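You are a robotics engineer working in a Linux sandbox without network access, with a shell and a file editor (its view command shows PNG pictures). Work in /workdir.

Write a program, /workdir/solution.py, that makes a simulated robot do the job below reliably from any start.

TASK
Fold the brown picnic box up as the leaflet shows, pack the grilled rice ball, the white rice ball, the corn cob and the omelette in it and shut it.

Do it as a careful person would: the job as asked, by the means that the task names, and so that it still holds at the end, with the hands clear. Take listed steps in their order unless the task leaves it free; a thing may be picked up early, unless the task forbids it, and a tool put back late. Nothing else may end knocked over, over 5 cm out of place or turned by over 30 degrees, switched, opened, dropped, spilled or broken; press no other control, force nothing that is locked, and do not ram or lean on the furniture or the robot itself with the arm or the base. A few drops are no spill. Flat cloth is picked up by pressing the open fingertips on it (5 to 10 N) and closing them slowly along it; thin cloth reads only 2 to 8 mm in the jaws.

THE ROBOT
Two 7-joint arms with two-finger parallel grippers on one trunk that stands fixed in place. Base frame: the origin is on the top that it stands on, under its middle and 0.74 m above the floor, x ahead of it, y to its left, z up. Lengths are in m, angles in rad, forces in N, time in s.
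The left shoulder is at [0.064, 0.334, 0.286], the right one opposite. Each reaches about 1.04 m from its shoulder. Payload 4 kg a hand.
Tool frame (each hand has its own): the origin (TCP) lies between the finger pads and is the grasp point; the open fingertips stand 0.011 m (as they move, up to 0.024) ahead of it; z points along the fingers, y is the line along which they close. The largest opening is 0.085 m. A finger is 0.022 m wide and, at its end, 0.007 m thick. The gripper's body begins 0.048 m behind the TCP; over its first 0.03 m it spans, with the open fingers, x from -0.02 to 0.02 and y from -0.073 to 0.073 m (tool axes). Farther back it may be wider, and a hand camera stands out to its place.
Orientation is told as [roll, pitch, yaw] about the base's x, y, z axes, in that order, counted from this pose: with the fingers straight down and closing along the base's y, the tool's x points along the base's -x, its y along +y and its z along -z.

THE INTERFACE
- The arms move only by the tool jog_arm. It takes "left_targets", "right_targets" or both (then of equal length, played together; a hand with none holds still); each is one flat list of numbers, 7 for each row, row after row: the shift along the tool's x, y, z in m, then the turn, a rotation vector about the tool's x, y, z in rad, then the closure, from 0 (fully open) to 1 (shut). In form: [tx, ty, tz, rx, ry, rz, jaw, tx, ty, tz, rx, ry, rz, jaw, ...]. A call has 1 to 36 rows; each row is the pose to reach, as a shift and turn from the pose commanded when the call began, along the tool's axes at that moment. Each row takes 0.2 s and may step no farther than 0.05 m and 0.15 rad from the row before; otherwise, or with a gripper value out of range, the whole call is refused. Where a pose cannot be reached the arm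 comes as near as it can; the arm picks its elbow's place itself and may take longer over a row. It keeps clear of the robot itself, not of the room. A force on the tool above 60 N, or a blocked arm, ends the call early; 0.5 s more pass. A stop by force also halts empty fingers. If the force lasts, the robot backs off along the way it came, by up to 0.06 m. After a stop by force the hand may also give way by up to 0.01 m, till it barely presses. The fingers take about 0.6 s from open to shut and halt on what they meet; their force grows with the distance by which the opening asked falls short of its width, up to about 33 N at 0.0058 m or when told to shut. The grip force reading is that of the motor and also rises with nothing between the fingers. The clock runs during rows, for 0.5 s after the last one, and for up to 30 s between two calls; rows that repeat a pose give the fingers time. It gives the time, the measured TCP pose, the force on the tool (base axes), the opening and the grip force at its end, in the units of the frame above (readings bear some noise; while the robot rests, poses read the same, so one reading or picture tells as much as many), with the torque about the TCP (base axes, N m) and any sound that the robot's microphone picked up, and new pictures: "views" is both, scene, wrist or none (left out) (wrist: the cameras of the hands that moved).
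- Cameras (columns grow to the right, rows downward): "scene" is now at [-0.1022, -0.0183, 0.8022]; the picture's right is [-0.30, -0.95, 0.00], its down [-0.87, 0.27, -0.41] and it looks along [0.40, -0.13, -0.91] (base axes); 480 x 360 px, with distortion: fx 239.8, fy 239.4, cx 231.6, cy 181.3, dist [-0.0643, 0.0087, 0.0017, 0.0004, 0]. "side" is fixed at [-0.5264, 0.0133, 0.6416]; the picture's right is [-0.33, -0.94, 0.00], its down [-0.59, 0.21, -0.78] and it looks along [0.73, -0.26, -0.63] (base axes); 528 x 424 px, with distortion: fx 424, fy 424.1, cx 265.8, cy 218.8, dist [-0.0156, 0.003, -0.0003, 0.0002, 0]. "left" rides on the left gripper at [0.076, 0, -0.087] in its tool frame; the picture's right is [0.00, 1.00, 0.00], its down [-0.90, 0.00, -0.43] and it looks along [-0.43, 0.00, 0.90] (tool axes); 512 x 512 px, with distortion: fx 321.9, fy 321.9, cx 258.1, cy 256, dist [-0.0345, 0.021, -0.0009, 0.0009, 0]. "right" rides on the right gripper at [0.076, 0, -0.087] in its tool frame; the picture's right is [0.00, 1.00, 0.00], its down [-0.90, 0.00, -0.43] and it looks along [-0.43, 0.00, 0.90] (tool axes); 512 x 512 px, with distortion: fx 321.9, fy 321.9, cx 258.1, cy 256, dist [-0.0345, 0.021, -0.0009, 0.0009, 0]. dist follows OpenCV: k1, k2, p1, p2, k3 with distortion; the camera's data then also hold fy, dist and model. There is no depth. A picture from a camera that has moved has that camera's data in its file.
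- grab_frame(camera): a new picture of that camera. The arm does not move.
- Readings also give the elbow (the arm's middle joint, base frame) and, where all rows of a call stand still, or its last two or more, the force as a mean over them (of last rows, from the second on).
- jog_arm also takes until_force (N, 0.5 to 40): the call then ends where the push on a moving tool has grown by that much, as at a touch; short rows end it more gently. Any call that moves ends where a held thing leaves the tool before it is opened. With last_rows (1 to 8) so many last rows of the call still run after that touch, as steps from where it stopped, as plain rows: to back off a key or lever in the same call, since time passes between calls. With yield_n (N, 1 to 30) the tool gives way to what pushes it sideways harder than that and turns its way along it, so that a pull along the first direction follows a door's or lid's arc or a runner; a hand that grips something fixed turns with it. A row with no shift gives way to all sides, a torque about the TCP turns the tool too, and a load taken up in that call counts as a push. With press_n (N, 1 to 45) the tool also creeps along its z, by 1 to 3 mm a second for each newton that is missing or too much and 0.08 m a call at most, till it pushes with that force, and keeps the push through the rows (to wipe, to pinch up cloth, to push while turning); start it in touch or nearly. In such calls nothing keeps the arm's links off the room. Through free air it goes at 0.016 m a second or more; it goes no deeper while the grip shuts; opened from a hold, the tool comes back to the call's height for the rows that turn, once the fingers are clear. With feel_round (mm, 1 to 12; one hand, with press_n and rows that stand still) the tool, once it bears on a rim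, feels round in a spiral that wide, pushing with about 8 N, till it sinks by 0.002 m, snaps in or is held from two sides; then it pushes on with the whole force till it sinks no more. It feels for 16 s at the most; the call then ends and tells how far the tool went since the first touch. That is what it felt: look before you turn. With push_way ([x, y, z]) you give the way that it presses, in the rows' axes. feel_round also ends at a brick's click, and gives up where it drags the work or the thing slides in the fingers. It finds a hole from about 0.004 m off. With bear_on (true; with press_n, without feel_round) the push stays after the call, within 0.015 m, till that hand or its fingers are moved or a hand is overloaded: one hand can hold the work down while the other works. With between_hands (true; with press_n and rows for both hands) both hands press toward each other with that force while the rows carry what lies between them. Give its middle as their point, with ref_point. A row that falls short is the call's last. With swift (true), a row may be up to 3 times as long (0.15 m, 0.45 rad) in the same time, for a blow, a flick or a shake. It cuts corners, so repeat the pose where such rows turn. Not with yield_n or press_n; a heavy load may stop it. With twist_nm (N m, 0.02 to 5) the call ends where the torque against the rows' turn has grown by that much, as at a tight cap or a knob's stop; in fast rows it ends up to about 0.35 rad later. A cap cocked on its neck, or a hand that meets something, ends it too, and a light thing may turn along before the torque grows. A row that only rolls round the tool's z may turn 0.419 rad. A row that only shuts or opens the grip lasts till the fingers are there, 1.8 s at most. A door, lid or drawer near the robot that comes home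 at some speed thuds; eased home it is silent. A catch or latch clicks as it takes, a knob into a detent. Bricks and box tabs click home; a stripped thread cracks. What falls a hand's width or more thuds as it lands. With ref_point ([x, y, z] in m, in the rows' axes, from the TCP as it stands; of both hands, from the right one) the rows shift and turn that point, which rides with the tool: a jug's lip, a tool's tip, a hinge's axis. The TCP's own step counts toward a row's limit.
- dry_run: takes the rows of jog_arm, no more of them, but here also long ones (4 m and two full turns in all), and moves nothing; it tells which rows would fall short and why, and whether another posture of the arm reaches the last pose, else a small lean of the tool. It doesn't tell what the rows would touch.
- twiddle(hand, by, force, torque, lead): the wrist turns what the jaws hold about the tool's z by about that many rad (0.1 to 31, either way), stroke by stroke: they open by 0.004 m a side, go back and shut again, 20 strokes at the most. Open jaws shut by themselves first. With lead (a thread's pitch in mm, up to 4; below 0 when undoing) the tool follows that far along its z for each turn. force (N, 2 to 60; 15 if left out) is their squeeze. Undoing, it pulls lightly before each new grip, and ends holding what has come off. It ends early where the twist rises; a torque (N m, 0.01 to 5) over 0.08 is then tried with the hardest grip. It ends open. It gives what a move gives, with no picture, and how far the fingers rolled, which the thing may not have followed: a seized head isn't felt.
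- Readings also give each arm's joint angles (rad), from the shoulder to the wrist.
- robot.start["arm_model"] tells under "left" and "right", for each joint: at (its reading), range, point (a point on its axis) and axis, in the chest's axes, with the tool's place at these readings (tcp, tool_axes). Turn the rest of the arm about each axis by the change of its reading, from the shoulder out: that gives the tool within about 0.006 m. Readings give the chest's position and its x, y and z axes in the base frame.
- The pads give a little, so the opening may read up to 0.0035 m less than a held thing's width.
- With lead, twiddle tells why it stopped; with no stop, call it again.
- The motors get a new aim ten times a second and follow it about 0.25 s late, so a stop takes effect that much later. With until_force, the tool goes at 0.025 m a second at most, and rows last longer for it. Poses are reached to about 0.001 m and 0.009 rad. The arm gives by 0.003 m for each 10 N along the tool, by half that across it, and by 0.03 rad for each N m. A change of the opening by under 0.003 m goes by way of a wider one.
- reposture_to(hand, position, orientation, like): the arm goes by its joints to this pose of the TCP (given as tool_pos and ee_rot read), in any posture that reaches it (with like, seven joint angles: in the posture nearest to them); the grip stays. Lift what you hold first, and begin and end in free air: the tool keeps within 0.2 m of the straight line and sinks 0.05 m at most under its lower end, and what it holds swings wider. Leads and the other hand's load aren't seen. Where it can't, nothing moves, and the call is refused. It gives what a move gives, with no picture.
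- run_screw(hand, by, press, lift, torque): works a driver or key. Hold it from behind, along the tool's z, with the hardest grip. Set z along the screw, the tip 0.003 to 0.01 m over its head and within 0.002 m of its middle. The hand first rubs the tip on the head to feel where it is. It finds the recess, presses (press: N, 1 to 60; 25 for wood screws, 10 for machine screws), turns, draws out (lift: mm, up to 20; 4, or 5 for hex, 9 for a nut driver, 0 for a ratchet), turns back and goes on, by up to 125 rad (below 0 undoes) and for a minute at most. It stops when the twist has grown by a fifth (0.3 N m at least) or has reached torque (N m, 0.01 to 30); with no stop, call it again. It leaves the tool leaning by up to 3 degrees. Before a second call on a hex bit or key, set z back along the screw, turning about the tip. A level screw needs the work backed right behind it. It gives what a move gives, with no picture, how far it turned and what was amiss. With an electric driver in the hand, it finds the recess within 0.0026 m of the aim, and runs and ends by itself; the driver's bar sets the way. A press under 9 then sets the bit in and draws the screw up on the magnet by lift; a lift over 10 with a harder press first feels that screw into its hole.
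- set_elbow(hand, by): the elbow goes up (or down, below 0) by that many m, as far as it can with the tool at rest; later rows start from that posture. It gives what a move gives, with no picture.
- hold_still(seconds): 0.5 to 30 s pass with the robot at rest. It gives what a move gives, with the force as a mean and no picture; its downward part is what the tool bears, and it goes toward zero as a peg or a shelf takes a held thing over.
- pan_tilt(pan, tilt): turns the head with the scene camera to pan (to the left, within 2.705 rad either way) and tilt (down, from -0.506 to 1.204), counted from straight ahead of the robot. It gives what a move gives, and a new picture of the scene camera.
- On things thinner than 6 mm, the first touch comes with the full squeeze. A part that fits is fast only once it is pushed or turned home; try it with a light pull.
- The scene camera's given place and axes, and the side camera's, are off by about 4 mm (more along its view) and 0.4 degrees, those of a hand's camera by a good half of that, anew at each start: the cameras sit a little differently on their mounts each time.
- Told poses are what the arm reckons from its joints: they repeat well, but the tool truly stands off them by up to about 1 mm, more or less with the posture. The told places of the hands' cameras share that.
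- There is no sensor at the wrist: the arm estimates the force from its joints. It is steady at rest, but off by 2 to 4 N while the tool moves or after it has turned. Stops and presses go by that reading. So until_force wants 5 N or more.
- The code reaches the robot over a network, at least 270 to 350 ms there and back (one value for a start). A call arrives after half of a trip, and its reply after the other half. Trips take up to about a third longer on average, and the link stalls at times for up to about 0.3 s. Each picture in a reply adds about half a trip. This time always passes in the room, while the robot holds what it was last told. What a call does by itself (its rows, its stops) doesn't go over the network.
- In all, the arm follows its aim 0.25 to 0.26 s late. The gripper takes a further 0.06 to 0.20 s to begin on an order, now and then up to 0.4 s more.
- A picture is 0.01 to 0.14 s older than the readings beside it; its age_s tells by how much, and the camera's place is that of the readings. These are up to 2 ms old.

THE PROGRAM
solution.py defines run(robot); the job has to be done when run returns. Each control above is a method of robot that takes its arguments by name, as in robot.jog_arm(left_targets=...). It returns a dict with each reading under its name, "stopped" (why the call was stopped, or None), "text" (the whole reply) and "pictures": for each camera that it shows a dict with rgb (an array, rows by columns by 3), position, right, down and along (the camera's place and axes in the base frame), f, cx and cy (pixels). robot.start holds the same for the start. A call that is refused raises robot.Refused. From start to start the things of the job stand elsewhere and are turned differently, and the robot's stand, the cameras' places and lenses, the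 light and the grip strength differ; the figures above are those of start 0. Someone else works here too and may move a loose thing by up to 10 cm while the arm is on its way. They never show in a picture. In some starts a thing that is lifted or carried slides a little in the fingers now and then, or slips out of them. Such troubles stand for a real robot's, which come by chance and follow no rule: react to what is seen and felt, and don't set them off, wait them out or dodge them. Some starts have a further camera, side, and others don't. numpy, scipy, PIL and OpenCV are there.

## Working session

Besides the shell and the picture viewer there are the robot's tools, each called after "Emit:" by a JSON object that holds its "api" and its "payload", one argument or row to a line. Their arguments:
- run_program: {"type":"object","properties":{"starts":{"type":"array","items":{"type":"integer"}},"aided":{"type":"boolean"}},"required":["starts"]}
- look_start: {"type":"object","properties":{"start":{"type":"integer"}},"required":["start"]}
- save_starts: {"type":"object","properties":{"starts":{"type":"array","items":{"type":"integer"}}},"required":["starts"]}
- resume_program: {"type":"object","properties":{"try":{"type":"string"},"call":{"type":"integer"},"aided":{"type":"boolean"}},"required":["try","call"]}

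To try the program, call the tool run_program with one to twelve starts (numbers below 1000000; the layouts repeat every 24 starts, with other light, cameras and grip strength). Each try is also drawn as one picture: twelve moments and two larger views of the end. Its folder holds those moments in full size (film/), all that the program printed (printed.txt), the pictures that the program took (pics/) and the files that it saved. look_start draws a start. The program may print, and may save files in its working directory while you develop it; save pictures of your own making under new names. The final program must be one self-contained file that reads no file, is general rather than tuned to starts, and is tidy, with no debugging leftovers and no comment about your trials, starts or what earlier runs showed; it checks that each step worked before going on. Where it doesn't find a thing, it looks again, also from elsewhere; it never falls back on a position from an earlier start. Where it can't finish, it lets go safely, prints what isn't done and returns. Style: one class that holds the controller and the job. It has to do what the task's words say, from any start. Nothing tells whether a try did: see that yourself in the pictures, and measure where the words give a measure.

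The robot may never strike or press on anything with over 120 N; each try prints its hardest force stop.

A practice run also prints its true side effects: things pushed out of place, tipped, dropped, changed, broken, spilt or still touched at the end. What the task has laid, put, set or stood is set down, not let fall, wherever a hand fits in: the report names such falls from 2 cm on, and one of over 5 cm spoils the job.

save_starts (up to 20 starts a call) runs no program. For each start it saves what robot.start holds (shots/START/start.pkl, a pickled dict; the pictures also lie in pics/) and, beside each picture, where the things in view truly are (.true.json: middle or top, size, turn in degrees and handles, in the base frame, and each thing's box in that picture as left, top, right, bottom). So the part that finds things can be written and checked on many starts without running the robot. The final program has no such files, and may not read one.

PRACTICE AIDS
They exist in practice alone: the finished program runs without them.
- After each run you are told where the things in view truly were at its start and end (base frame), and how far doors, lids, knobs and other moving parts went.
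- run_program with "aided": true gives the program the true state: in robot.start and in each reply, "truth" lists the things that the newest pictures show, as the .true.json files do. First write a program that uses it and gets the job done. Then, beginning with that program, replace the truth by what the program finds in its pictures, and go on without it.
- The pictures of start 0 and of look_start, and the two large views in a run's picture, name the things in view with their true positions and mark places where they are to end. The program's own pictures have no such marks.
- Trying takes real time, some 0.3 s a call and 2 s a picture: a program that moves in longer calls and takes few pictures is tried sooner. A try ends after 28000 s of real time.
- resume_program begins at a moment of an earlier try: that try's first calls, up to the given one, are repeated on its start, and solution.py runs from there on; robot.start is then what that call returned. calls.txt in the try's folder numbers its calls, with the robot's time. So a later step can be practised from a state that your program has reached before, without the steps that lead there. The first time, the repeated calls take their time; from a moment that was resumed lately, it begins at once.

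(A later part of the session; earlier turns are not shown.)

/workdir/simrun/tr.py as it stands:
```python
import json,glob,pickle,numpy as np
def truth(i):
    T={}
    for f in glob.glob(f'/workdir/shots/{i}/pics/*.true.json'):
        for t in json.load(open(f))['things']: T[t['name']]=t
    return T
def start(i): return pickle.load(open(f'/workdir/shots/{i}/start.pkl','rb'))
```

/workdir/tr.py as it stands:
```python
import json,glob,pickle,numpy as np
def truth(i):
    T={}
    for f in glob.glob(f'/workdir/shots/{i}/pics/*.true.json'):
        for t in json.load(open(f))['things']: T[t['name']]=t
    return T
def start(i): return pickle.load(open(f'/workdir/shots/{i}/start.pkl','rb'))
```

```bash
cd /workdir && wc -l src/*.py && cat sim.py
```

```text
   348 src/a_head.py
   331 src/b_sight.py
   345 src/b_strokes.py
   468 src/c_ctrl.py
   239 src/d_look.py
   135 src/dev.py
   436 src/e_job.py
  2302 total
"""offline kinematic run of the whole job: sim.py first last [seed]"""
from lib import *
import lib,sys
from tr import start,truth
class Fake:
    Refused=ZeroDivisionError
    def __init__(s,i): s.start=dict(start(i)); s.r=dict(s.start); s.calls=0
    def put(s,h,q):
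        T=s.d.forward(h,q[None])[0][0]
        s.r=dict(s.r); s.r.update({h+'_joint angles':q,h+'_tool_pos':T[:3,3],h+'_ee_rot':Rotation.from_matrix(T[:3,:3]@FINGERS_DOWN).as_euler('xyz'),'stopped':None,'text':''})
    def reposture_to(s,hand,like,**k): s.calls+=1; s.put(hand,np.array(like)); return s.r
    def hold_still(s,**k): s.calls+=1; return s.r
    def jog_arm(s,**k):
        s.calls+=1
        for h in HANDS:
            if h+'_targets' in k:
                q=np.array(s.r[h+'_joint angles'])[None]
                for row in np.reshape(k[h+'_targets'],(-1,7)):
                    q,ok=s.d.tracked(h,q,(s.d.aim[h]@pose(row[:3],Rotation.from_rotvec(row[3:6]).as_matrix()))[None])
                    if s.d.joint_room(h,q)[0]<-.04: s.d.log.append('LIMIT'); break
                s.put(h,q[0]); s.r[h+'_gripper_width']=(1-row[6])*.085
        return s.r
class Sim(Dev):
    def survey(s):
        if s.table is not None: return s.withdraw()
        s.layout(s.i); T=truth(s.i)
        for k,n in enumerate(FOODS):
            s.foods[n]=true_food(n,T[n]) if n in T else true_food(n,{'centre':placed(s.board,(0,(-.12,.04,-.04,.12)[k],0)),'yaw':yaw_of(s.board)+(30,-8,0,6)[k],'foot_top_z':(.012,.038)})
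        s.table=s.table@pose((0,-.05*(s.i%24 in (4,5,13,18,21))*0,0))
    def measure_box(s,slack,*a,**k):
        if s.tried:
            s.angles=recipe(s.tried,s.angles).result; s.box=flat_pose(*(place_of(s.box)+s.random.normal(size=3)*[.003,.003,.7])); s.pending.remove(s.tried); s.tried=None
    def press_down(s,*a): pass
    def look(s,*a): return []
    def stands_on_edge(s,n): return False
    def free_hands(s): s.log.append('TROUBLE'); PicnicPacker.free_hands(s)
    def choose(s,names):
        n,p=PicnicPacker.choose(s,names); s.log.append(f"{''.join(w[0] for w in n.split()) if ' ' in n else n[:4]}:{p.work.hand[0]}{p.cost:.1f}"); s.trace.append((n,place_of(s.box),dict(s.angles))); return n,p
    def shift_box(s,way): s.log.append('>'); PicnicPacker.shift_box(s,way)
    def in_box(s,n): return sys._getframe(1).f_code.co_name=="pack" and bool(s.foods.update({n:s.foods[n]._replace(frame=sys._getframe(1).f_locals["goal"])}) or 1)
    def note_food(s,*a):
        return True
    def check_grip(s,*a): pass
def make(i,seed=0):
    r=Fake(i); d=r.d=Sim(r); d.i=i; d.log=[]; d.trace=[]; d.random=np.random.default_rng(seed); return d
if __name__=='__main__':
  for i in eval(sys.argv[1]):
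    t=time.time(); d=make(i,int(sys.argv[2]) if len(sys.argv)>2 else 0); d.do_job()
    print(i,' '.join(d.log),'| calls',d.robot.calls,'t',round(time.time()-t),flush=True)
    pickle.dump(d.trace,open(f'v/trace{i}.pkl','wb'))
```

```bash
cd /workdir && cat src/e_job.py
```

```text
    # ---------------------------------------------------------------- choosing the next step

    def fold_plan(self, how, box):
        """The best way to follow a recipe with the box in this place, or None."""
        if self.box_room(box[:2, 3], yaw_of(box), how.swept) < MARGIN:
            return None
        works, plans = self.moves(how.works, box), []
        spots = placed(np.linalg.inv(self.table) @ box, [hold.poses[-1][:3, 3] for hold in how.holds])
        borne = np.flatnonzero((np.abs(spots[:, :2]) < TABLE_HALF - 0.03).all(1))
        for hand in HANDS:
            own = [move for move in works if move.hand == hand]
            sample = [how.holds[i] for i in self.random.permutation(borne)[:500]]
            holds = own and self.moves(sample, box, [OTHER[hand]])
            if holds and how.reliefs:
                plans.append(self.relay(own, holds, self.moves(how.reliefs, box, [OTHER[hand]])))
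            elif holds:
                plans.append(self.pair(own, holds, box[:3, :3] @ how.along))
        return min(filter(None, plans), key=lambda plan: plan.cost, default=None)

    def carry_bulges(self, start, goal, blocks):
        """The bulges, with their costs, that make the way between two frames short, clear and safely over the table."""
        bulges = np.linspace(-.6, .6, 25)
        ways = np.array([bulging(start, goal, bulge, 30) for bulge in bulges])
        gaps = self.hand_gap(np.insert(ways, 3, 0, axis=2)[:, :, None] + CARRIED, blocks)
        edges = (TABLE_HALF - np.abs(placed(np.linalg.inv(self.table), ways)[..., :2])).min(-1)
        lengths = np.linalg.norm(np.diff(ways, axis=1), axis=2).sum(1)
        costs = lengths * (1.5 + 2 * (crowding(gaps) + crowding(edges - .04)).mean(1)) - 0.6
        return [(bulges[i], max(costs[i], 0)) for i in np.argsort(costs)[[0, 2, 5]]]

    def pack_plan(self, name, box):
        """The best way to take a food to a free corner of the box in this place, or None."""
        food, foods = self.foods[name], self.other_foods(name, box)
        by_board = block_gap(np.append(food.frame[:3, 3], .05)[None], [(self.board, BOARD)]) < 0
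        height = max(by_board * BOARD[2] + 0.002 - food.frame[2, 3], 0.004)
        others = foods + panel_blocks(box, self.angles, list(PANELS)[1:])
        blocks = self.surroundings(False) + others
        vacant = block_gap(np.insert(placed(box, SLOTS), 3, .026, axis=1)[:, None], foods) > 0
        slots = [box @ pose(slot) for slot in SLOTS[vacant]]
        goals = np.array([box @ cornered(food, corner, yaw) for corner in CORNERS[vacant] for yaw in range(0, 360, 30)])
        bulges = [self.carry_bulges(food.frame, slot, blocks) for slot in slots]
        best = None
        for lean, hand in itertools.product(LEANS, HANDS if slots else ()):
            grips, choices, bound = food_grips(food, lean, height), [], best.cost - 0.3 if best else np.inf
            reachable = self.within_reach(hand, food.frame @ [grip.poses[1] for grip in grips])
            for grip in itertools.compress(grips, reachable):
                taking = block_gap(hand_spheres(food.frame @ grip.poses[1], grip.openings[1]), others)
                if taking > 0 and grip.penalty < bound:
                    leaving = block_gap(hand_spheres(goals @ grip.poses[2], grip.openings[2] + FOOD_RELEASE), others)
                    costs = grip.penalty + 60 * (max(.012 - taking, 0) + np.maximum(.008 - leaving, 0))
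                    free = np.flatnonzero((leaving > 0) & (costs < bound))
                    choices += [(grip._replace(penalty=costs[i] + cost), food.frame, goals[i], bulge)
                                for i in free[self.within_reach(hand, goals[free] @ grip.poses[2])]
                                for bulge, cost in bulges[i // 12] if costs[i] + cost < bound]
            choices.sort(key=lambda choice: choice[0].penalty + self.random.random())
            strokes = self.clear_between_poses([packing(*choice) for choice in choices[:50]], blocks)
            for move in self.moves(strokes, np.eye(4), [hand], with_board=False)[:1]:
                if not best or move.cost < best.cost:
                    best = Plan(move.cost, move)
        return best

    def clear_between_poses(self, strokes, blocks):
        """The packing strokes that keep the hand clear of the blocks all the way while it carries the food."""
        covers = (hand_spheres(s.poses[3:-3], s.openings[3]) for s in strokes)
        return [s for s, cover in zip(strokes, covers)
                if self.hand_gap(np.linspace(cover[:-1], cover[1:], 4), blocks).min() > .014]

    def plans(self, recipes, box):
        """The plans for those of the steps that can be done with the box in this place; foods go in their order."""
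        plans = {}
        for name, how in recipes.items():
            plan = self.fold_plan(how, box) if how else self.pack_plan(name, box)
            if plan:
                plans[name] = plan
            elif name in FOODS:
                break
        return plans

    def choose(self, names):
        """The next of these steps and its plan; the box is first shifted if that makes them easier."""
        recipes = {name: None if name in FOODS else recipe(name, self.angles) for name in names}
        self.chart_table()
        plans = self.plans(recipes, self.box)
        for shifts in range(4):
            if plans and plans[next_step(plans)].cost < EASY_COST + shifts:
                break
            way = self.way_to_better_place(recipes, worth(plans))
            if way is None:
                break
            self.shift_box(way)
            plans = self.plans(recipes, self.box)
        if not plans:
            raise Trouble("the hands cannot get at the " + " or the ".join(names))
        return next_step(plans), plans[next_step(plans)]

    # ---------------------------------------------------------------- shifting the box

    def ways_for_box(self):
        """Chains of places (x, y, yaw) along which the box can slide, with their costs; cheap ones tend to come first.

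        A fingertip can draw the flat blank along, but cannot turn it.
        """
        here, points = place_of(self.box), card_points([self.angles])
        middle = (36, 36, 45)
        places = here + (np.stack(np.indices((73, 73, 90)), -1) - middle) * LATTICE
        on_table = (np.abs((places[:, :, 0, :2] - self.table[:2, 3]) @ self.table[:2, :2]) < TABLE_HALF).all(-1)
        on_table[0], on_table[:, 0] = False, False

        def room_for(local):
            room = np.full(places.shape[:3], -1.0)
            room[on_table] = np.stack([self.box_room(places[on_table, 0, :2], yaw, local)
                                       for yaw in places[0, 0, :, 2]], -1)
            return room

        def short_of(margin, feet):
            room = room_for(np.concatenate([points, feet]))
            steps = np.linalg.norm((places - here) / LATTICE, axis=-1)
            return room < np.minimum(room[middle] - 0.003 + margin * steps / 7.5, margin)

        cramped = short_of(BOX_MARGIN, FLOOR_FEET)
        # Flat card passes under the robot's feet, but is better kept from them; the floor must not end under one.
        tolls = LATTICE[0] * np.where(room_for(points[::2] + EZ) > 0, 1.0, 2.0) * np.where(cramped, 10, 1)
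        tolls[short_of(BOX_MARGIN / 3, FLOOR_FEET * [.35, 1, 1])] = np.inf
        if not self.walls():
            tolls[:, :, np.arange(90) != middle[2]] = np.inf
        costs, before = cheapest_ways(tolls, middle)
        floor = np.concatenate([along_outline(PANELS["floor"].outline * share, .04) for share in (1, .4)])
        goals = np.flatnonzero(np.isfinite(costs) & (costs > 0) & ((room_for(floor + EZ) > 0) & ~cramped).ravel())
        for goal in goals[np.argsort((costs[goals] + 0.05) ** 2 * self.random.random(len(goals)))]:
            cells = [goal]
            while before[cells[-1]] >= 0:
                cells.append(before[cells[-1]])
            way = places.reshape(-1, 3)[cells[::-1]]
            way[:, 2] = np.unwrap(way[:, 2], period=360)
            yield costs[goal], np.concatenate([way[:-1:2], way[-1:]])

    def way_to_better_place(self, recipes, present_worth):
        """The places along which to shift the box so that the steps become easier, or None."""
        found = []
        for count, (cost, way) in enumerate(itertools.islice(self.ways_for_box(), 4000)):
            if count > 40 and len(found) >= 8 or count > (150 if present_worth else 500) and (found or present_worth):
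                break
            gain = worth(self.plans(recipes, flat_pose(*way[-1]))) - present_worth - 0.3
            if gain > 0 and self.can_shift(way):
                found.append((gain - cost, way))
        return max(found, key=lambda item: item[0])[1] if found else None

    def walls(self):
        """The walls by which the box can be held."""
        return [name for name in SIDES + ("front",) if name not in self.pending]

    def shifting_move(self, way):
        """A move that takes the box as far along the way as one grip can, and the rest of the way."""
        grips = [grip for wall in self.walls() for grip in wall_grips(wall, self.angles)]
        grips = grips or clear_of_card(press_strokes([(0, .015, 0)]), [self.angles])
        box = flat_pose(*way[0])
        shifts = [np.linalg.inv(box) @ flat_pose(*place) for place in way[1:None if self.walls() else 5]]
        while shifts:
            moves = self.moves([carrying(grip, shifts) for grip in grips], box)
            if moves:
                return moves[0], way[len(shifts):]
            shifts = shifts[:len(shifts) * 2 // 3]
        return None, way

    def can_shift(self, way):
        move, rest = self.shifting_move(way)
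        return move is not None and (len(rest) == 1 or self.can_shift(rest))

    def shift_box(self, way):
        """Slide the box along the way, by a wall or, while it is flat, under a fingertip."""
        while len(way) > 1 and not apart(self.box, flat_pose(*way[0]), (.04, .04, 5)):
            move, way = self.shifting_move(np.concatenate([[place_near(self.box, way[0])], way[1:]]))
            if move is None:
                return
            planned = self.box
            self.reach(move)
            self.take_hold(move, DRAG_FORCE)
            pressed = self.aim[move.hand] @ np.linalg.inv(move.stroke.poses[1])
            self.play(move, first=2 + bool(self.walls()), last=-2, shift=pressed)
            self.set_opening(move.hand, move.stroke.openings[-1])
            self.play(move, first=-1)
            self.box, self.holder = flat_pose(*way[0]) @ np.linalg.inv(planned) @ self.box, None
            self.measure_box(FIRM if self.walls() else LOOSE, guesses=[self.box, planned])

    # ---------------------------------------------------------------- the steps

    def box_shift(self):
        """Measure by how much the box stands off the place for which the moves were planned."""
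        planned = self.box
        self.measure_box(FIRM)
        if apart(planned, self.box, (.008, .008, 3)):
            raise Amiss("the box is not where it was")
        return self.box @ np.linalg.inv(planned)

    def take_hold(self, hold, force):
        """Pinch a wall, press on the card or, with no force, stand by it; returns how far the box has shifted."""
        hand, contact = hold.hand, hold.stroke.poses[1]
        self.holder = hand
        if hold.stroke.openings[0]:
            self.ease_to(hand, contact)
            self.set_opening(hand, 0)
        elif force:
            self.touch_down(hand, contact, force)
        else:
            self.ease_to(hand, contact)
        return self.box_shift()

    def crease(self, plan, shift):
        """Fold a panel right over and keep it pressed there till the crease has set."""
        self.play(plan.work, last=16, shift=shift)
        self.press_down(plan.work.hand, CREASE_FORCE)
        self.reading = self.robot.hold_still(seconds=0.5 if "wing" in self.tried else DWELL)
        self.play(plan.work, first=16, shift=shift)

    def turn_ear(self, plan, shift):
        self.play(plan.work, shift=shift)

    def roll_front(self, plan, shift):
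        self.play(plan.work, last=-2, shift=shift)
        self.reading = self.robot.hold_still(seconds=DWELL)
        self.play(plan.work, first=-2, shift=shift)

    def pinch(self, move, key, shift):
        """Play one leg of a stroke that has springy card between the fingers; returns the width between them."""
        for _ in range(4):
            try:
                self.play(move, key, key + 1, shift)
                break
            except Trouble as trouble:
                # When the card gives way between the fingers, the robot takes that for a lost grip.
                if "left the tool" not in str(trouble):
                    raise
        return self.reading[move.hand + "_gripper_width"]

    def tuck_front(self, plan, shift):
        work = plan.work
        self.play(work, last=5, shift=shift)
        caught = any(self.pinch(work, key, shift) > .03 and self.reading[work.hand + "_grip_force"] > 18
                     for key in range(5, 9))
        if caught or all(self.pinch(work, key, shift) > .015 for key in (9, 9, 8, 9, 9)):
            self.set_opening(work.hand, MAX_OPENING)
            raise Trouble("the inner wall is caught across the fingers")
        if [self.pinch(work, key, shift) for key in (10, 11, 12, 12)][-1] > .004:
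            self.set_opening(work.hand, MAX_OPENING)
            raise Trouble("the inner wall has sprung open again")
        self.play(work, first=13, last=-1, shift=shift)
        self.press_down(work.hand, TAB_FORCE)
        self.play(work, first=-1, shift=shift)

    def raise_back(self, plan, shift):
        self.play(plan.work, last=10, shift=shift)
        self.reading = self.robot.hold_still(seconds=DWELL)
        self.play(plan.work, first=10, last=-2, shift=shift)
        self.set_opening(plan.work.hand, plan.work.stroke.openings[-1])
        self.play(plan.work, first=-1, shift=shift)

    def shut_lid(self, plan, shift):
        """Push the lid over against the other hand's stop; then that hand presses it home while the flap is tucked."""
        _, work, stop, relief = plan
        self.play(stop, first=2, shift=shift)
        self.play(work, last=7, shift=shift)
        self.angles, self.holder = {**self.angles, "back": 92, "lid": 32}, work.hand
        self.jog(stop.hand, stop.stroke.poses[1::-1], rows=3)
        self.travel({stop.hand: self.rest_posture(stop.hand, work.spheres)})
        self.play(work, first=7, last=10, shift=shift)
        self.angles["lid"] = 70
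        self.travel({relief.hand: relief.joints[0]})
        self.play(relief, last=2, shift=shift)
        self.holder = relief.hand
        self.play(work, first=10, last=14, shift=shift)
        for tucking, pressing in zip(shift @ work.stroke.poses[14:16], shift @ relief.stroke.poses[2:]):
            self.jog(work.hand, [tucking], rows=5, partner=[pressing])
        self.play(work, first=16, shift=shift)
        self.reading = self.robot.hold_still(seconds=2 * DWELL)

    def lift(self, hand):
        """Ease the hand off what it presses on, and raise it clear."""
        rise = max(HOVER + .04 - self.aim[hand][2, 3], .05)
        self.jog(hand, [pose(EZ * height) @ self.aim[hand] for height in (0.012, rise)], rows=3)

    def fold(self, name, plan):
        """Fold a panel as planned and see that it stays."""
        action = {"inner": self.roll_front, "front": self.tuck_front, "back": self.raise_back, "lid": self.shut_lid,
                  **dict.fromkeys(EARS, self.turn_ear)}.get(name, self.crease)
        self.reach(plan.hold, plan.work)
        shift = self.take_hold(plan.hold, 0 if name == "lid" else HOLD_FORCE)
        self.tried, self.clicks = name, 0
        action(plan, shift)
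        self.set_opening(self.holder, plan.hold.stroke.openings[0])
        self.lift(self.holder)
        self.holder = None
        if name == "lid":
            self.withdraw()
        self.measure_box(LOOSE)
        if name in self.pending:
            raise Amiss(f"the {name} has not stayed folded")

    def pack(self, name, plan):
        """Take a food from where it lies and set it down in the box."""
        move, food = plan.work, self.foods[name]
        hand, planned, (poses, openings, _, _) = move.hand, food.frame, move.stroke
        self.reach(move)
        for height in (0.035, 0):
            if not self.note_food(name, [food], self.look(planned[None, :3, 3], [hand]), planned, (.11, .11)):
                self.lost[name] = planned
                raise Trouble(f"the {name} is not to be seen where it was")
            if apart(planned, self.foods[name].frame, (.006, .006, 12)):
                raise Amiss(f"the {name} is not where it was")
            shift = self.foods[name].frame @ np.linalg.inv(planned)
            self.ease_to(hand, pose(EZ * height) @ shift @ poses[1])
        self.play(move, first=2, last=3, shift=shift)
        self.check_grip(name, move)
        try:
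            self.play(move, first=3, last=4, shift=shift)
            self.play(move, first=4, last=-3)
            self.check_grip(name, move)
            self.ease_to(hand, pose(EZ * 0.014) @ poses[-3])
        except Trouble:
            self.put_back(name, move)
            raise
        self.jog(hand, poses[-3:-2], rows=3, until_force=TOUCH_FORCE)
        self.set_opening(hand, openings[-1])
        self.play(move, first=-1)
        self.measure_box(FIRM)
        goal = poses[-3] @ np.linalg.inv(poses[1]) @ planned
        seen = self.note_food(name, [food], self.look(goal[None, :3, 3], [hand]), goal, (.03, .03))
        if not (seen and self.in_box(name)):
            self.lost[name] = goal
            raise Trouble(f"the {name} is not to be seen in the box")

    def in_box(self, name, slack=0.028):
        """Whether a food keeps within this much of the free part of the floor."""
        food = self.foods[name]
        rim = placed(np.linalg.inv(self.box) @ food.frame, np.insert(food.outline, 2, 0, axis=1))
        return np.abs(rim - np.clip(rim, CORNERS.min(0), CORNERS.max(0)))[:, :2].max() < slack

    def count_as_packed(self, name):
        food = self.foods.pop(name)
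        self.packed[name] = food._replace(frame=np.linalg.inv(self.box) @ food.frame)
        self.pending = [other for other in self.pending if other != name]

    def tidy(self, name):
        """Move a food that lies astray in the box to a corner, if the fingers can get at it."""
        astray = np.linalg.norm(placed(self.box, SLOTS) - self.foods[name].frame[:3, 3], axis=1).min() > 0.015
        plan = (astray or not self.in_box(name, 0.005)) and self.pack_plan(name, self.box)
        if plan:
            self.pack(name, plan)
        self.count_as_packed(name)

    def lay_flat(self, name):
        """Tip a food that has come to rest on its edge over to the side where there is room."""
        food, strokes = self.foods[name], []
        blocks = self.other_foods(name, self.box) + panel_blocks(self.box, self.angles, list(PANELS)[1:])
        for way in (EY, -EY):
            landing = placed(food.frame, way * (.015 + food.height / 2) + EZ * .02)
            room = min(self.hand_gap(np.append(landing, .01)[None], self.surroundings(False) + blocks),
                       (TABLE_HALF - np.abs(placed(np.linalg.inv(self.table), landing)[:2])).min() - .04)
            strokes += [s for s in topple_strokes(food, way, 4 * crowding(room))
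                        if block_gap(hand_spheres(food.frame @ s.poses, 0)[:, PADS:], blocks).min() > 0]
        moves = self.moves(strokes, food.frame, with_board=False)
        if not moves:
            raise Trouble(f"the hands cannot get at the {name}")
        self.reach(moves[0])
        self.lost[name] = food.frame
        self.touch_down(moves[0].hand, moves[0].stroke.poses[1], TOUCH_FORCE)
        self.play(moves[0], first=2, shift=self.aim[moves[0].hand] @ np.linalg.inv(moves[0].stroke.poses[1]))
        self.hunt_food(name, [food.frame[:3, 3]] * 2, [])
        if self.stands_on_edge(name):
            raise Amiss(f"the {name} still stands on its edge")

    def stands_on_edge(self, name):
        return self.foods[name].height > FORMS[name][0].height

    def gripping(self, move):
        return self.reading[move.hand + "_gripper_width"] > move.stroke.openings[2] + 0.0008

    def check_grip(self, name, move):
        if not self.gripping(move):
            raise Trouble(f"the {name} is not in the fingers")

    def put_back(self, name, move):
        """Carry a food back along its way and set it down where it was taken, or note where it was lost."""
        self.reading = self.robot.hold_still(seconds=1)
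        if self.gripping(move):
            way = move.stroke.poses[3:-3]
            nearest = np.linalg.norm(way[:, :2, 3] - self.tool(move.hand)[:2, 3], axis=1).argmin()
            self.jog(move.hand, way[nearest::-1], rows=3)
            self.jog(move.hand, move.stroke.poses[1:2], rows=3, until_force=TOUCH_FORCE)
        else:
            self.lost[name] = flat_pose(*place_of(self.tool(move.hand)))

    def free_hands(self):
        """Let go with both hands and raise them, the holding one last."""
        for hand in sorted(HANDS, key=lambda hand: hand == self.holder):
            self.jog(hand, [pose(EZ * 0.002) @ self.tool(hand)], rows=3)
            if self.tool(hand)[2, 3] < 0.3:
                self.set_opening(hand, min(self.opening[hand] + 0.016, MAX_OPENING))
                self.lift(hand)
        self.holder = None

    def withdraw(self):
        for hand in sorted(HANDS, key=lambda hand: -self.tool(hand)[2, 3]):
            with contextlib.suppress(Trouble):
                self.travel({hand: self.rest_posture(hand)})

    def do_step(self):
        names = [name for stage in STAGES if self.pending[0] in stage for name in stage if name in self.pending]
        if names[0] in FOODS and self.stands_on_edge(names[0]):
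            self.lay_flat(names[0])
        elif names[0] in FOODS and self.in_box(names[0]):
            self.tidy(names[0])
        else:
            name, plan = self.choose(names)
            (self.pack if name in FOODS else self.fold)(name, plan)
        self.spent.clear()

    def do_job(self):
        setbacks, sure = Counter(), False
        while self.pending:
            left = len(self.pending)
            try:
                (self.do_step if sure else self.survey)()
                sure = True
            except (Trouble, self.robot.Refused) as trouble:
                self.free_hands()
                setbacks[left] += 1
                sure = isinstance(trouble, Amiss) and not self.tried
                if setbacks[left] > MAX_SETBACKS:
                    print(f"Stopped: {trouble}. Not done: {', '.join(self.pending)}.")
                    break
                print(f"Trying again: {trouble}.")
        if self.box is not None:
            self.withdraw()


def run(robot):
    PicnicPacker(robot).do_job()
```

```bash
cd /workdir && cat src/dev.py ea.py mkres.py mk; cat t34.py; ls /tmp/bash_jobs* 2>/dev/null | tail -3; ps aux | grep python | head
```

```text
import re, pickle, time, copy, sys, base64
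np.set_printoptions(precision=3, suppress=True, linewidth=200)
TN = {'front wall': 'front', 'wall top': 'ridge', 'inner wall': 'inner', 'back wall': 'back', 'lid flap': 'flap',
      'left lid wing': 'left wing', 'right lid wing': 'right wing'}
LAY = LAYOUTS_HERE
def true_state(things):
    T = {t['name']: t for t in things}
    ang = {TN.get(n[17:], n[17:]): t['now'] for n, t in T.items() if 'now' in t and n.startswith('brown')}
    b = T.get('brown picnic box')
    if b is None: return None, ang, T
    A, B = [[0, 0]], [b['centre'][:2]]
    for n, t in T.items():
        k = TN.get(n[17:], n[17:])
        if 'pivot' in t and k in PANELS:
            p = PANELS[k].parent; ok = True
            while p != 'floor': ok &= p in ang; p = PANELS[p].parent
            if ok and 'wing' not in k:
                A.append(placed(panel_frames(ang)[PANELS[k].parent], PANELS[k].hinge)[:2]); B.append(t['pivot'][:2])
    A, B = np.array(A, float), np.array(B); yaw = b['yaw']
    if len(A) > 2:
        a, c = A - A.mean(0), B - B.mean(0)
        yaw = np.degrees(np.arctan2((a[:, 0] * c[:, 1] - a[:, 1] * c[:, 0]).sum(), (a * c).sum()))
    c = B.mean(0) - turn(EZ, yaw)[:2, :2] @ A.mean(0)
    if 'back' not in ang and 'lid' in ang:
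        p = placed(np.linalg.inv(flat_pose(*c, yaw)), T['brown picnic box lid']['pivot']); ang['back'] = np.degrees(np.arctan2(p[2] - .0016, p[1] - .0866))
    return flat_pose(*c, yaw), ang, T
def short(ang): return ' '.join(f"{''.join(w[0] for w in k.split()) if ' ' in k else k}={v:.0f}" for k, v in sorted(ang.items()) if abs(v) > 1)
def fp(b): return f"({b[0,3]*1000:.1f},{b[1,3]*1000:.1f},{yaw_of(b):.1f})"
ARM = ARM_HERE
def true_food(name, t):
    a = np.radians(np.arange(0, 360, 10)); ring = np.stack([np.cos(a), np.sin(a)], 1)
    if 'rice' in name:
        o = np.concatenate([ring * .0095 + .0208 * np.array([np.cos(b), np.sin(b)]) for b in np.radians([90, 210, 330])])
        o = cv2.convexHull(o.astype(np.float32))[:, 0].astype(float)
    elif 'corn' in name: o = ring * .0235
    else: o = np.array([[-1, -1], [1, -1], [1, 1], [-1, 1]]) * [.026, .017]
    return Food(pose((*t['centre'][:2], t['foot_top_z'][0]), turn(EZ, t['yaw'])) @ pose((0, -.0045 * ('rice' in name), 0)), o, t['foot_top_z'][1] - t['foot_top_z'][0], None, 0)
class Tap:
    def __init__(s, r): s.r, s.n, s.start, s.Refused, s.heard, s.trace = r, 0, r.start, r.Refused, [], []
    def __getattr__(s, k):
        f = getattr(s.r, k)
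        def g(**a):
            s.n += 1; fr, who = sys._getframe(1), []
            while fr: who.append(fr.f_code.co_name); me = fr.f_locals.get('self') if len(who) == 1 else me; fr = fr.f_back
            s.trace.append(dict(n=s.n, k=k, a=a, who=who[:5], aim=dict(getattr(me, 'aim', {})), box=getattr(me, 'box', None))); out = f(**a)
            s.trace[-1].update(out={x: v for x, v in out.items() if x not in ('pictures', 'truth', 'text')}, text=' | '.join(l for l in out.get('text', '').splitlines() if not re.match(r'(left_|right_|chest|head|clock)', l))[:900], true=true_state(out.get('truth', []))[:2])
            s.heard += [f"{s.n}:{out['text'][out['text'].index('heard'):][:40].splitlines()[0]}"] if 'heard' in out['text'] else []
            s.heard += [f"{s.n}:STOP {out['stopped'].split(':')[-1][:40]}"] if out.get('stopped') else []
            return out
        return g
def abbr(n): return ''.join(w[0] for w in n.split()) if ' ' in n else n[:5]
def off(a, b, sym=360):
    e = place_of(np.linalg.inv(b) @ a); return f"({e[0]*1000:.0f},{e[1]*1000:.0f},{(e[2] + sym / 2) % sym - sym / 2:.1f})"
class Dev(PicnicPacker):
    def __init__(self, robot):
        if 'arm_model' not in robot.start: robot.start['arm_model'] = ARM
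        for c in CAMERAS:
            if c not in robot.start.setdefault('pictures', {}): robot.start['pictures'].update(robot.grab_frame(camera=c)['pictures'])
        super().__init__(robot)
    def layout(self, i):
        L = LAY[i % 24]
        self.table, self.leaflet, self.board, self.box = (flat_pose(*L[k]) for k in ('table', 'leaflet', 'board', 'box'))
    def describe(self, m):
        R = self.box[:3, :3].T @ m.stroke.poses[1][:3, :3]; p = placed(np.linalg.inv(self.box) @ m.stroke.poses[1], [0, 0, .024]) * 1000
        return f"{m.hand[0]}({p[0]:.0f},{p[1]:.0f})z({R[0,2]:.1f},{R[1,2]:.1f})x({R[0,0]:.1f},{R[1,0]:.1f})"
STATE = 'table leaflet board box angles foods packed pending tried errors trust'.split()
class Logged(Dev):
    """the real program, with a log (log.txt) that compares its beliefs with the truth when that is given"""
    stepwise = {}; step = None
    def __init__(self, robot):
        super().__init__(Tap(robot)); self.things = []; self.record = []; self.batch = []; self.t0 = time.time(); self.lines = []; self.states = {}
    def log(self, text):
        self.lines.append(' '.join([f"#{self.robot.n}", text] + self.robot.heard)); self.robot.heard.clear()
    def view(self, reply, name):
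        self.things += reply.get('truth', []); pic = dict(reply['pictures'][name]); pic['rgb'] = cv2.imencode('.png', pic['rgb'])[1]
        self.batch.append(dict(name=name, pic=pic, joints={h: self.joints(h) for h in HANDS}, opening=dict(self.opening), call=self.robot.n))
        return super().view(reply, name)
    def state(self): return copy.deepcopy({k: {n: tuple(f[:3]) for n, f in getattr(self, k).items()} if k in ('foods', 'packed') else getattr(self, k) for k in STATE})
    def digest(self, what, before):
        box, ang, T = true_state(self.things)
        if self.batch: self.record.append(dict(what=what, views=self.batch, T=T, box=box, ang=ang, angles={**self.angles, **ang}, before=before, after=self.state(), step=self.step))
        self.things, self.batch = [], []; self.T = {**getattr(self, 'T', {}), **T}
        return box, ang
    def fitted_box(self, views, *a):
        f = super().fitted_box(views, *a); self.fits.append(f"{''.join(v.name[0] for v in views)} m{f.match:.2f} s{f.score:.0f} d{f.doubt[:2].max() * 1000:.1f}"); return f
    def fitted_creases(self, views, fit, chain):
        f, lead = super().fitted_creases(views, fit, chain); self.fits[-1] += f" [{','.join('%.0f' % x for x in slopes_of(f.angles, chain))} m{f.match:.2f} l{lead:.0f}]"; return f, lead
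    def measure_box(self, slack, *a, **kw):
        before, self.fits = self.state(), []
        try: super().measure_box(slack, *a, **kw)
        finally:
            box, ang = self.digest('check' if before['tried'] else 'measure', before); n = before['tried']
            self.log(f"  r{len(self.record) - 1} {'FIRM' if slack is FIRM else 'loose'} {' / '.join(self.fits)} moved{off(self.box, before['box'])}" + (f" err{off(self.box, box)} " if box is not None else ' ')
                     + short({k: v for k, v in ang.items() if abs(v - self.angles.get(k, 0)) > 7 or n and k in sum(crease_chains(n)[0], ())}))
    def note_food(self, name, *a):
        before = self.state(); self.spotted = None; ok = super().note_food(name, *a); self.digest('food', before); f, form = self.spotted or (None, None)
        if f: self.log(f"  r{len(self.record) - 1} {abbr(name)} {'ok' if ok else 'NO'} m{f.match:.2f} sh{f.share:.2f} z{f.frame[2, 3] * 1000:.0f} h{form.height * 1000:.0f}" + (f" err{off(f.frame, true_food(name, self.T[name]).frame, 2 * FORMS[name][0].turns or 1e-3)} tilt {self.T[name].get('tilt')}" if name in self.T else '')
                       + (f" in{fp(np.linalg.inv(self.box) @ f.frame)}" if ok and self.in_box(name) else ''))
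        return ok
    def spot_food(self, *a): self.spotted = super().spot_food(*a); return self.spotted
    def survey(self):
        self.log('SURVEY'); super().survey(); T = self.T
        self.log(f"  table{fp(self.table)} leaflet{fp(self.leaflet)} board{fp(self.board)} " + (f"errs {off(self.leaflet, flat_pose(*T['leaflet']['centre'][:2], T['leaflet']['yaw']) @ pose((0, -.0965, 0)))}" if 'leaflet' in T else '')
                 + (f" {off(self.board, flat_pose(*T['pale serving board']['centre'][:2], T['pale serving board']['yaw']), 180)}" if 'pale serving board' in T else ''))
    def check_grip(self, name, move):
        self.log(f"  w{self.reading[move.hand + '_gripper_width'] * 1000:.1f}/{move.stroke.openings[2] * 1000:.1f} g{self.reading[move.hand + '_grip_force']:.0f}"); super().check_grip(name, move)
    def choose(self, names):
        self.states[self.robot.n] = self.state(); self.step = None; n, p = super().choose(names); self.step = n; self.states[self.robot.n] = self.state()
        self.log(f"{abbr(n).upper()} {p.cost:.1f} {self.describe(p.work)} {self.describe(p.hold) if p.hold else ''} at{fp(self.box)} t{time.time() - self.t0:.0f}"); return n, p
    def lay_flat(self, name): self.log('LAYFLAT'); super().lay_flat(name)
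    def pack(self, name, plan): self.log("TIDY" * (sys._getframe(1).f_code.co_name == "tidy") + "  goal" + fp(np.linalg.inv(self.box) @ plan.work.stroke.poses[-3] @ np.linalg.inv(plan.work.stroke.poses[1]) @ self.foods[name].frame)); super().pack(name, plan)
    def shift_box(self, way):
        self.log(f"SHIFT {len(way)} to {fp(flat_pose(*way[-1]))} t{time.time() - self.t0:.0f}"); super().shift_box(way)
    def free_hands(self): self.log(f"TROUBLE {sys.exc_info()[1]}"); super().free_hands()
    def play(self, move, first=1, last=None, shift=np.eye(4)):
        n = len(move.stroke.poses)
        if self.step not in self.stepwise or n < 5: return super().play(move, first, last, shift)
        for k in range(n)[first:last]:
            super().play(move, k, k + 1, shift)
            if k < self.stepwise[self.step]: continue
            h = move.hand; box, ang, _ = true_state(sum((self.robot.grab_frame(camera=c)['truth'] for c in CAMERAS), [])); box = self.box if box is None else box
            T = np.linalg.inv(box) @ self.tool(h); w = self.reading[h + '_gripper_width']; last_ang = getattr(self, 'last_ang', {})
            print(' ', k, ((T[:3, 3] + T[:3, 2] * tip_reach(min(w, .085))) * 1000).round(0), 'F', *((box[:3, :3].T @ self.force(x)).round(0) for x in (h, OTHER[h])), 'w%.1f g%.0f' % (w * 1000, self.reading[h + '_grip_force']),
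                  fp(np.linalg.inv(self.box) @ box), short({a: v for a, v in ang.items() if abs(v - last_ang.get(a, 0)) > 1.5})); self.last_ang = {**last_ang, **ang}
    def restore(self, text):
        self.__dict__.update(pickle.loads(base64.b64decode(text))); self.T = {}
        self.foods, self.packed = ({n: Food(*f, *FORMS[n][0][3:]) for n, f in d.items()} for d in (self.foods, self.packed))
        def once(): del self.survey
        self.survey = once
    def do_job(self):
        try: super().do_job(); self.log(f'END real {time.time() - self.t0:.0f}'); print(self.lines[-1])
        finally:
            open('log.txt', 'w').write('\n'.join(self.lines) + '\n'); pickle.dump(self.states, open('states.pkl', 'wb')); pickle.dump(self.robot.trace, open('trace.pkl', 'wb'))
            pickle.dump(dict(record=self.record, start={k: v for k, v in self.robot.start.items() if k != 'pictures'}, mounts=self.mounts), open('looks.pkl', 'wb'))


def run(robot):
    global MAX_SETBACKS
    MAX_SETBACKS = 4
    Logged(robot).do_job()
"""mkres.py RUN CALL body.py : build a resume solution"""
import pickle,base64,sys,os
S=pickle.load(open(f'runs/{sys.argv[1]}/states.pkl','rb'))[int(sys.argv[2])]
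open('v/res.py','w').write(f"\nSAVED={base64.b64encode(pickle.dumps(S))!r}\n"+open(sys.argv[3]).read()); os.system('./mk v/res.py')
#!/bin/bash
# ./mk [experiment file] : build solution.py (with dev helpers if an experiment is given) and lib.py
cd /workdir
cat src/a_head.py src/b_*.py src/c_*.py $(ls src/d_*.py 2>/dev/null) src/e_job.py > core.py
python3 -c "
open('lib.py','w').write(open('core.py').read()+open('src/dev.py').read().replace('LAYOUTS_HERE',open('lay.txt').read()).replace('ARM_HERE',open('armmodel.txt').read()))"
if [ -n "$1" ]; then cat lib.py $1 > solution.py; else cp core.py solution.py; fi
from ta import *; import plot,time
X=Tr('067_start96'); d=X.at(356); d.chart_table()
L={k:place_of(getattr(d,k)) for k in ('table','leaflet','board','box')}
W=list(itertools.islice(d.ways_for_box(),3000)); print(len(W))
P=np.array([w[-1] for c,w in W]); print(P.min(0),P.max(0))
how=recipe('right wing',d.angles); ok=[]
for c,w in W[:500]:
    p=d.fold_plan(how,flat_pose(*w[-1]))
    if p: ok.append((c,w)); print(round(c,2),w[-1],round(p.cost,1),d.can_shift(w))
    if len(ok)>8: break
L['box']=(9,9,0)
cv2.imwrite('v/a.png',plot.draw(L,[(d.box,d.angles,(0,0,255))]+[(flat_pose(*w[-1]),d.angles,(200,200,0)) for c,w in ok[:1]],S=600))
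03f48de338a0
33344368e2cf
agent    13634  0.0  0.0   4320  2616 ?        S    11:57   0:00 grep python
```

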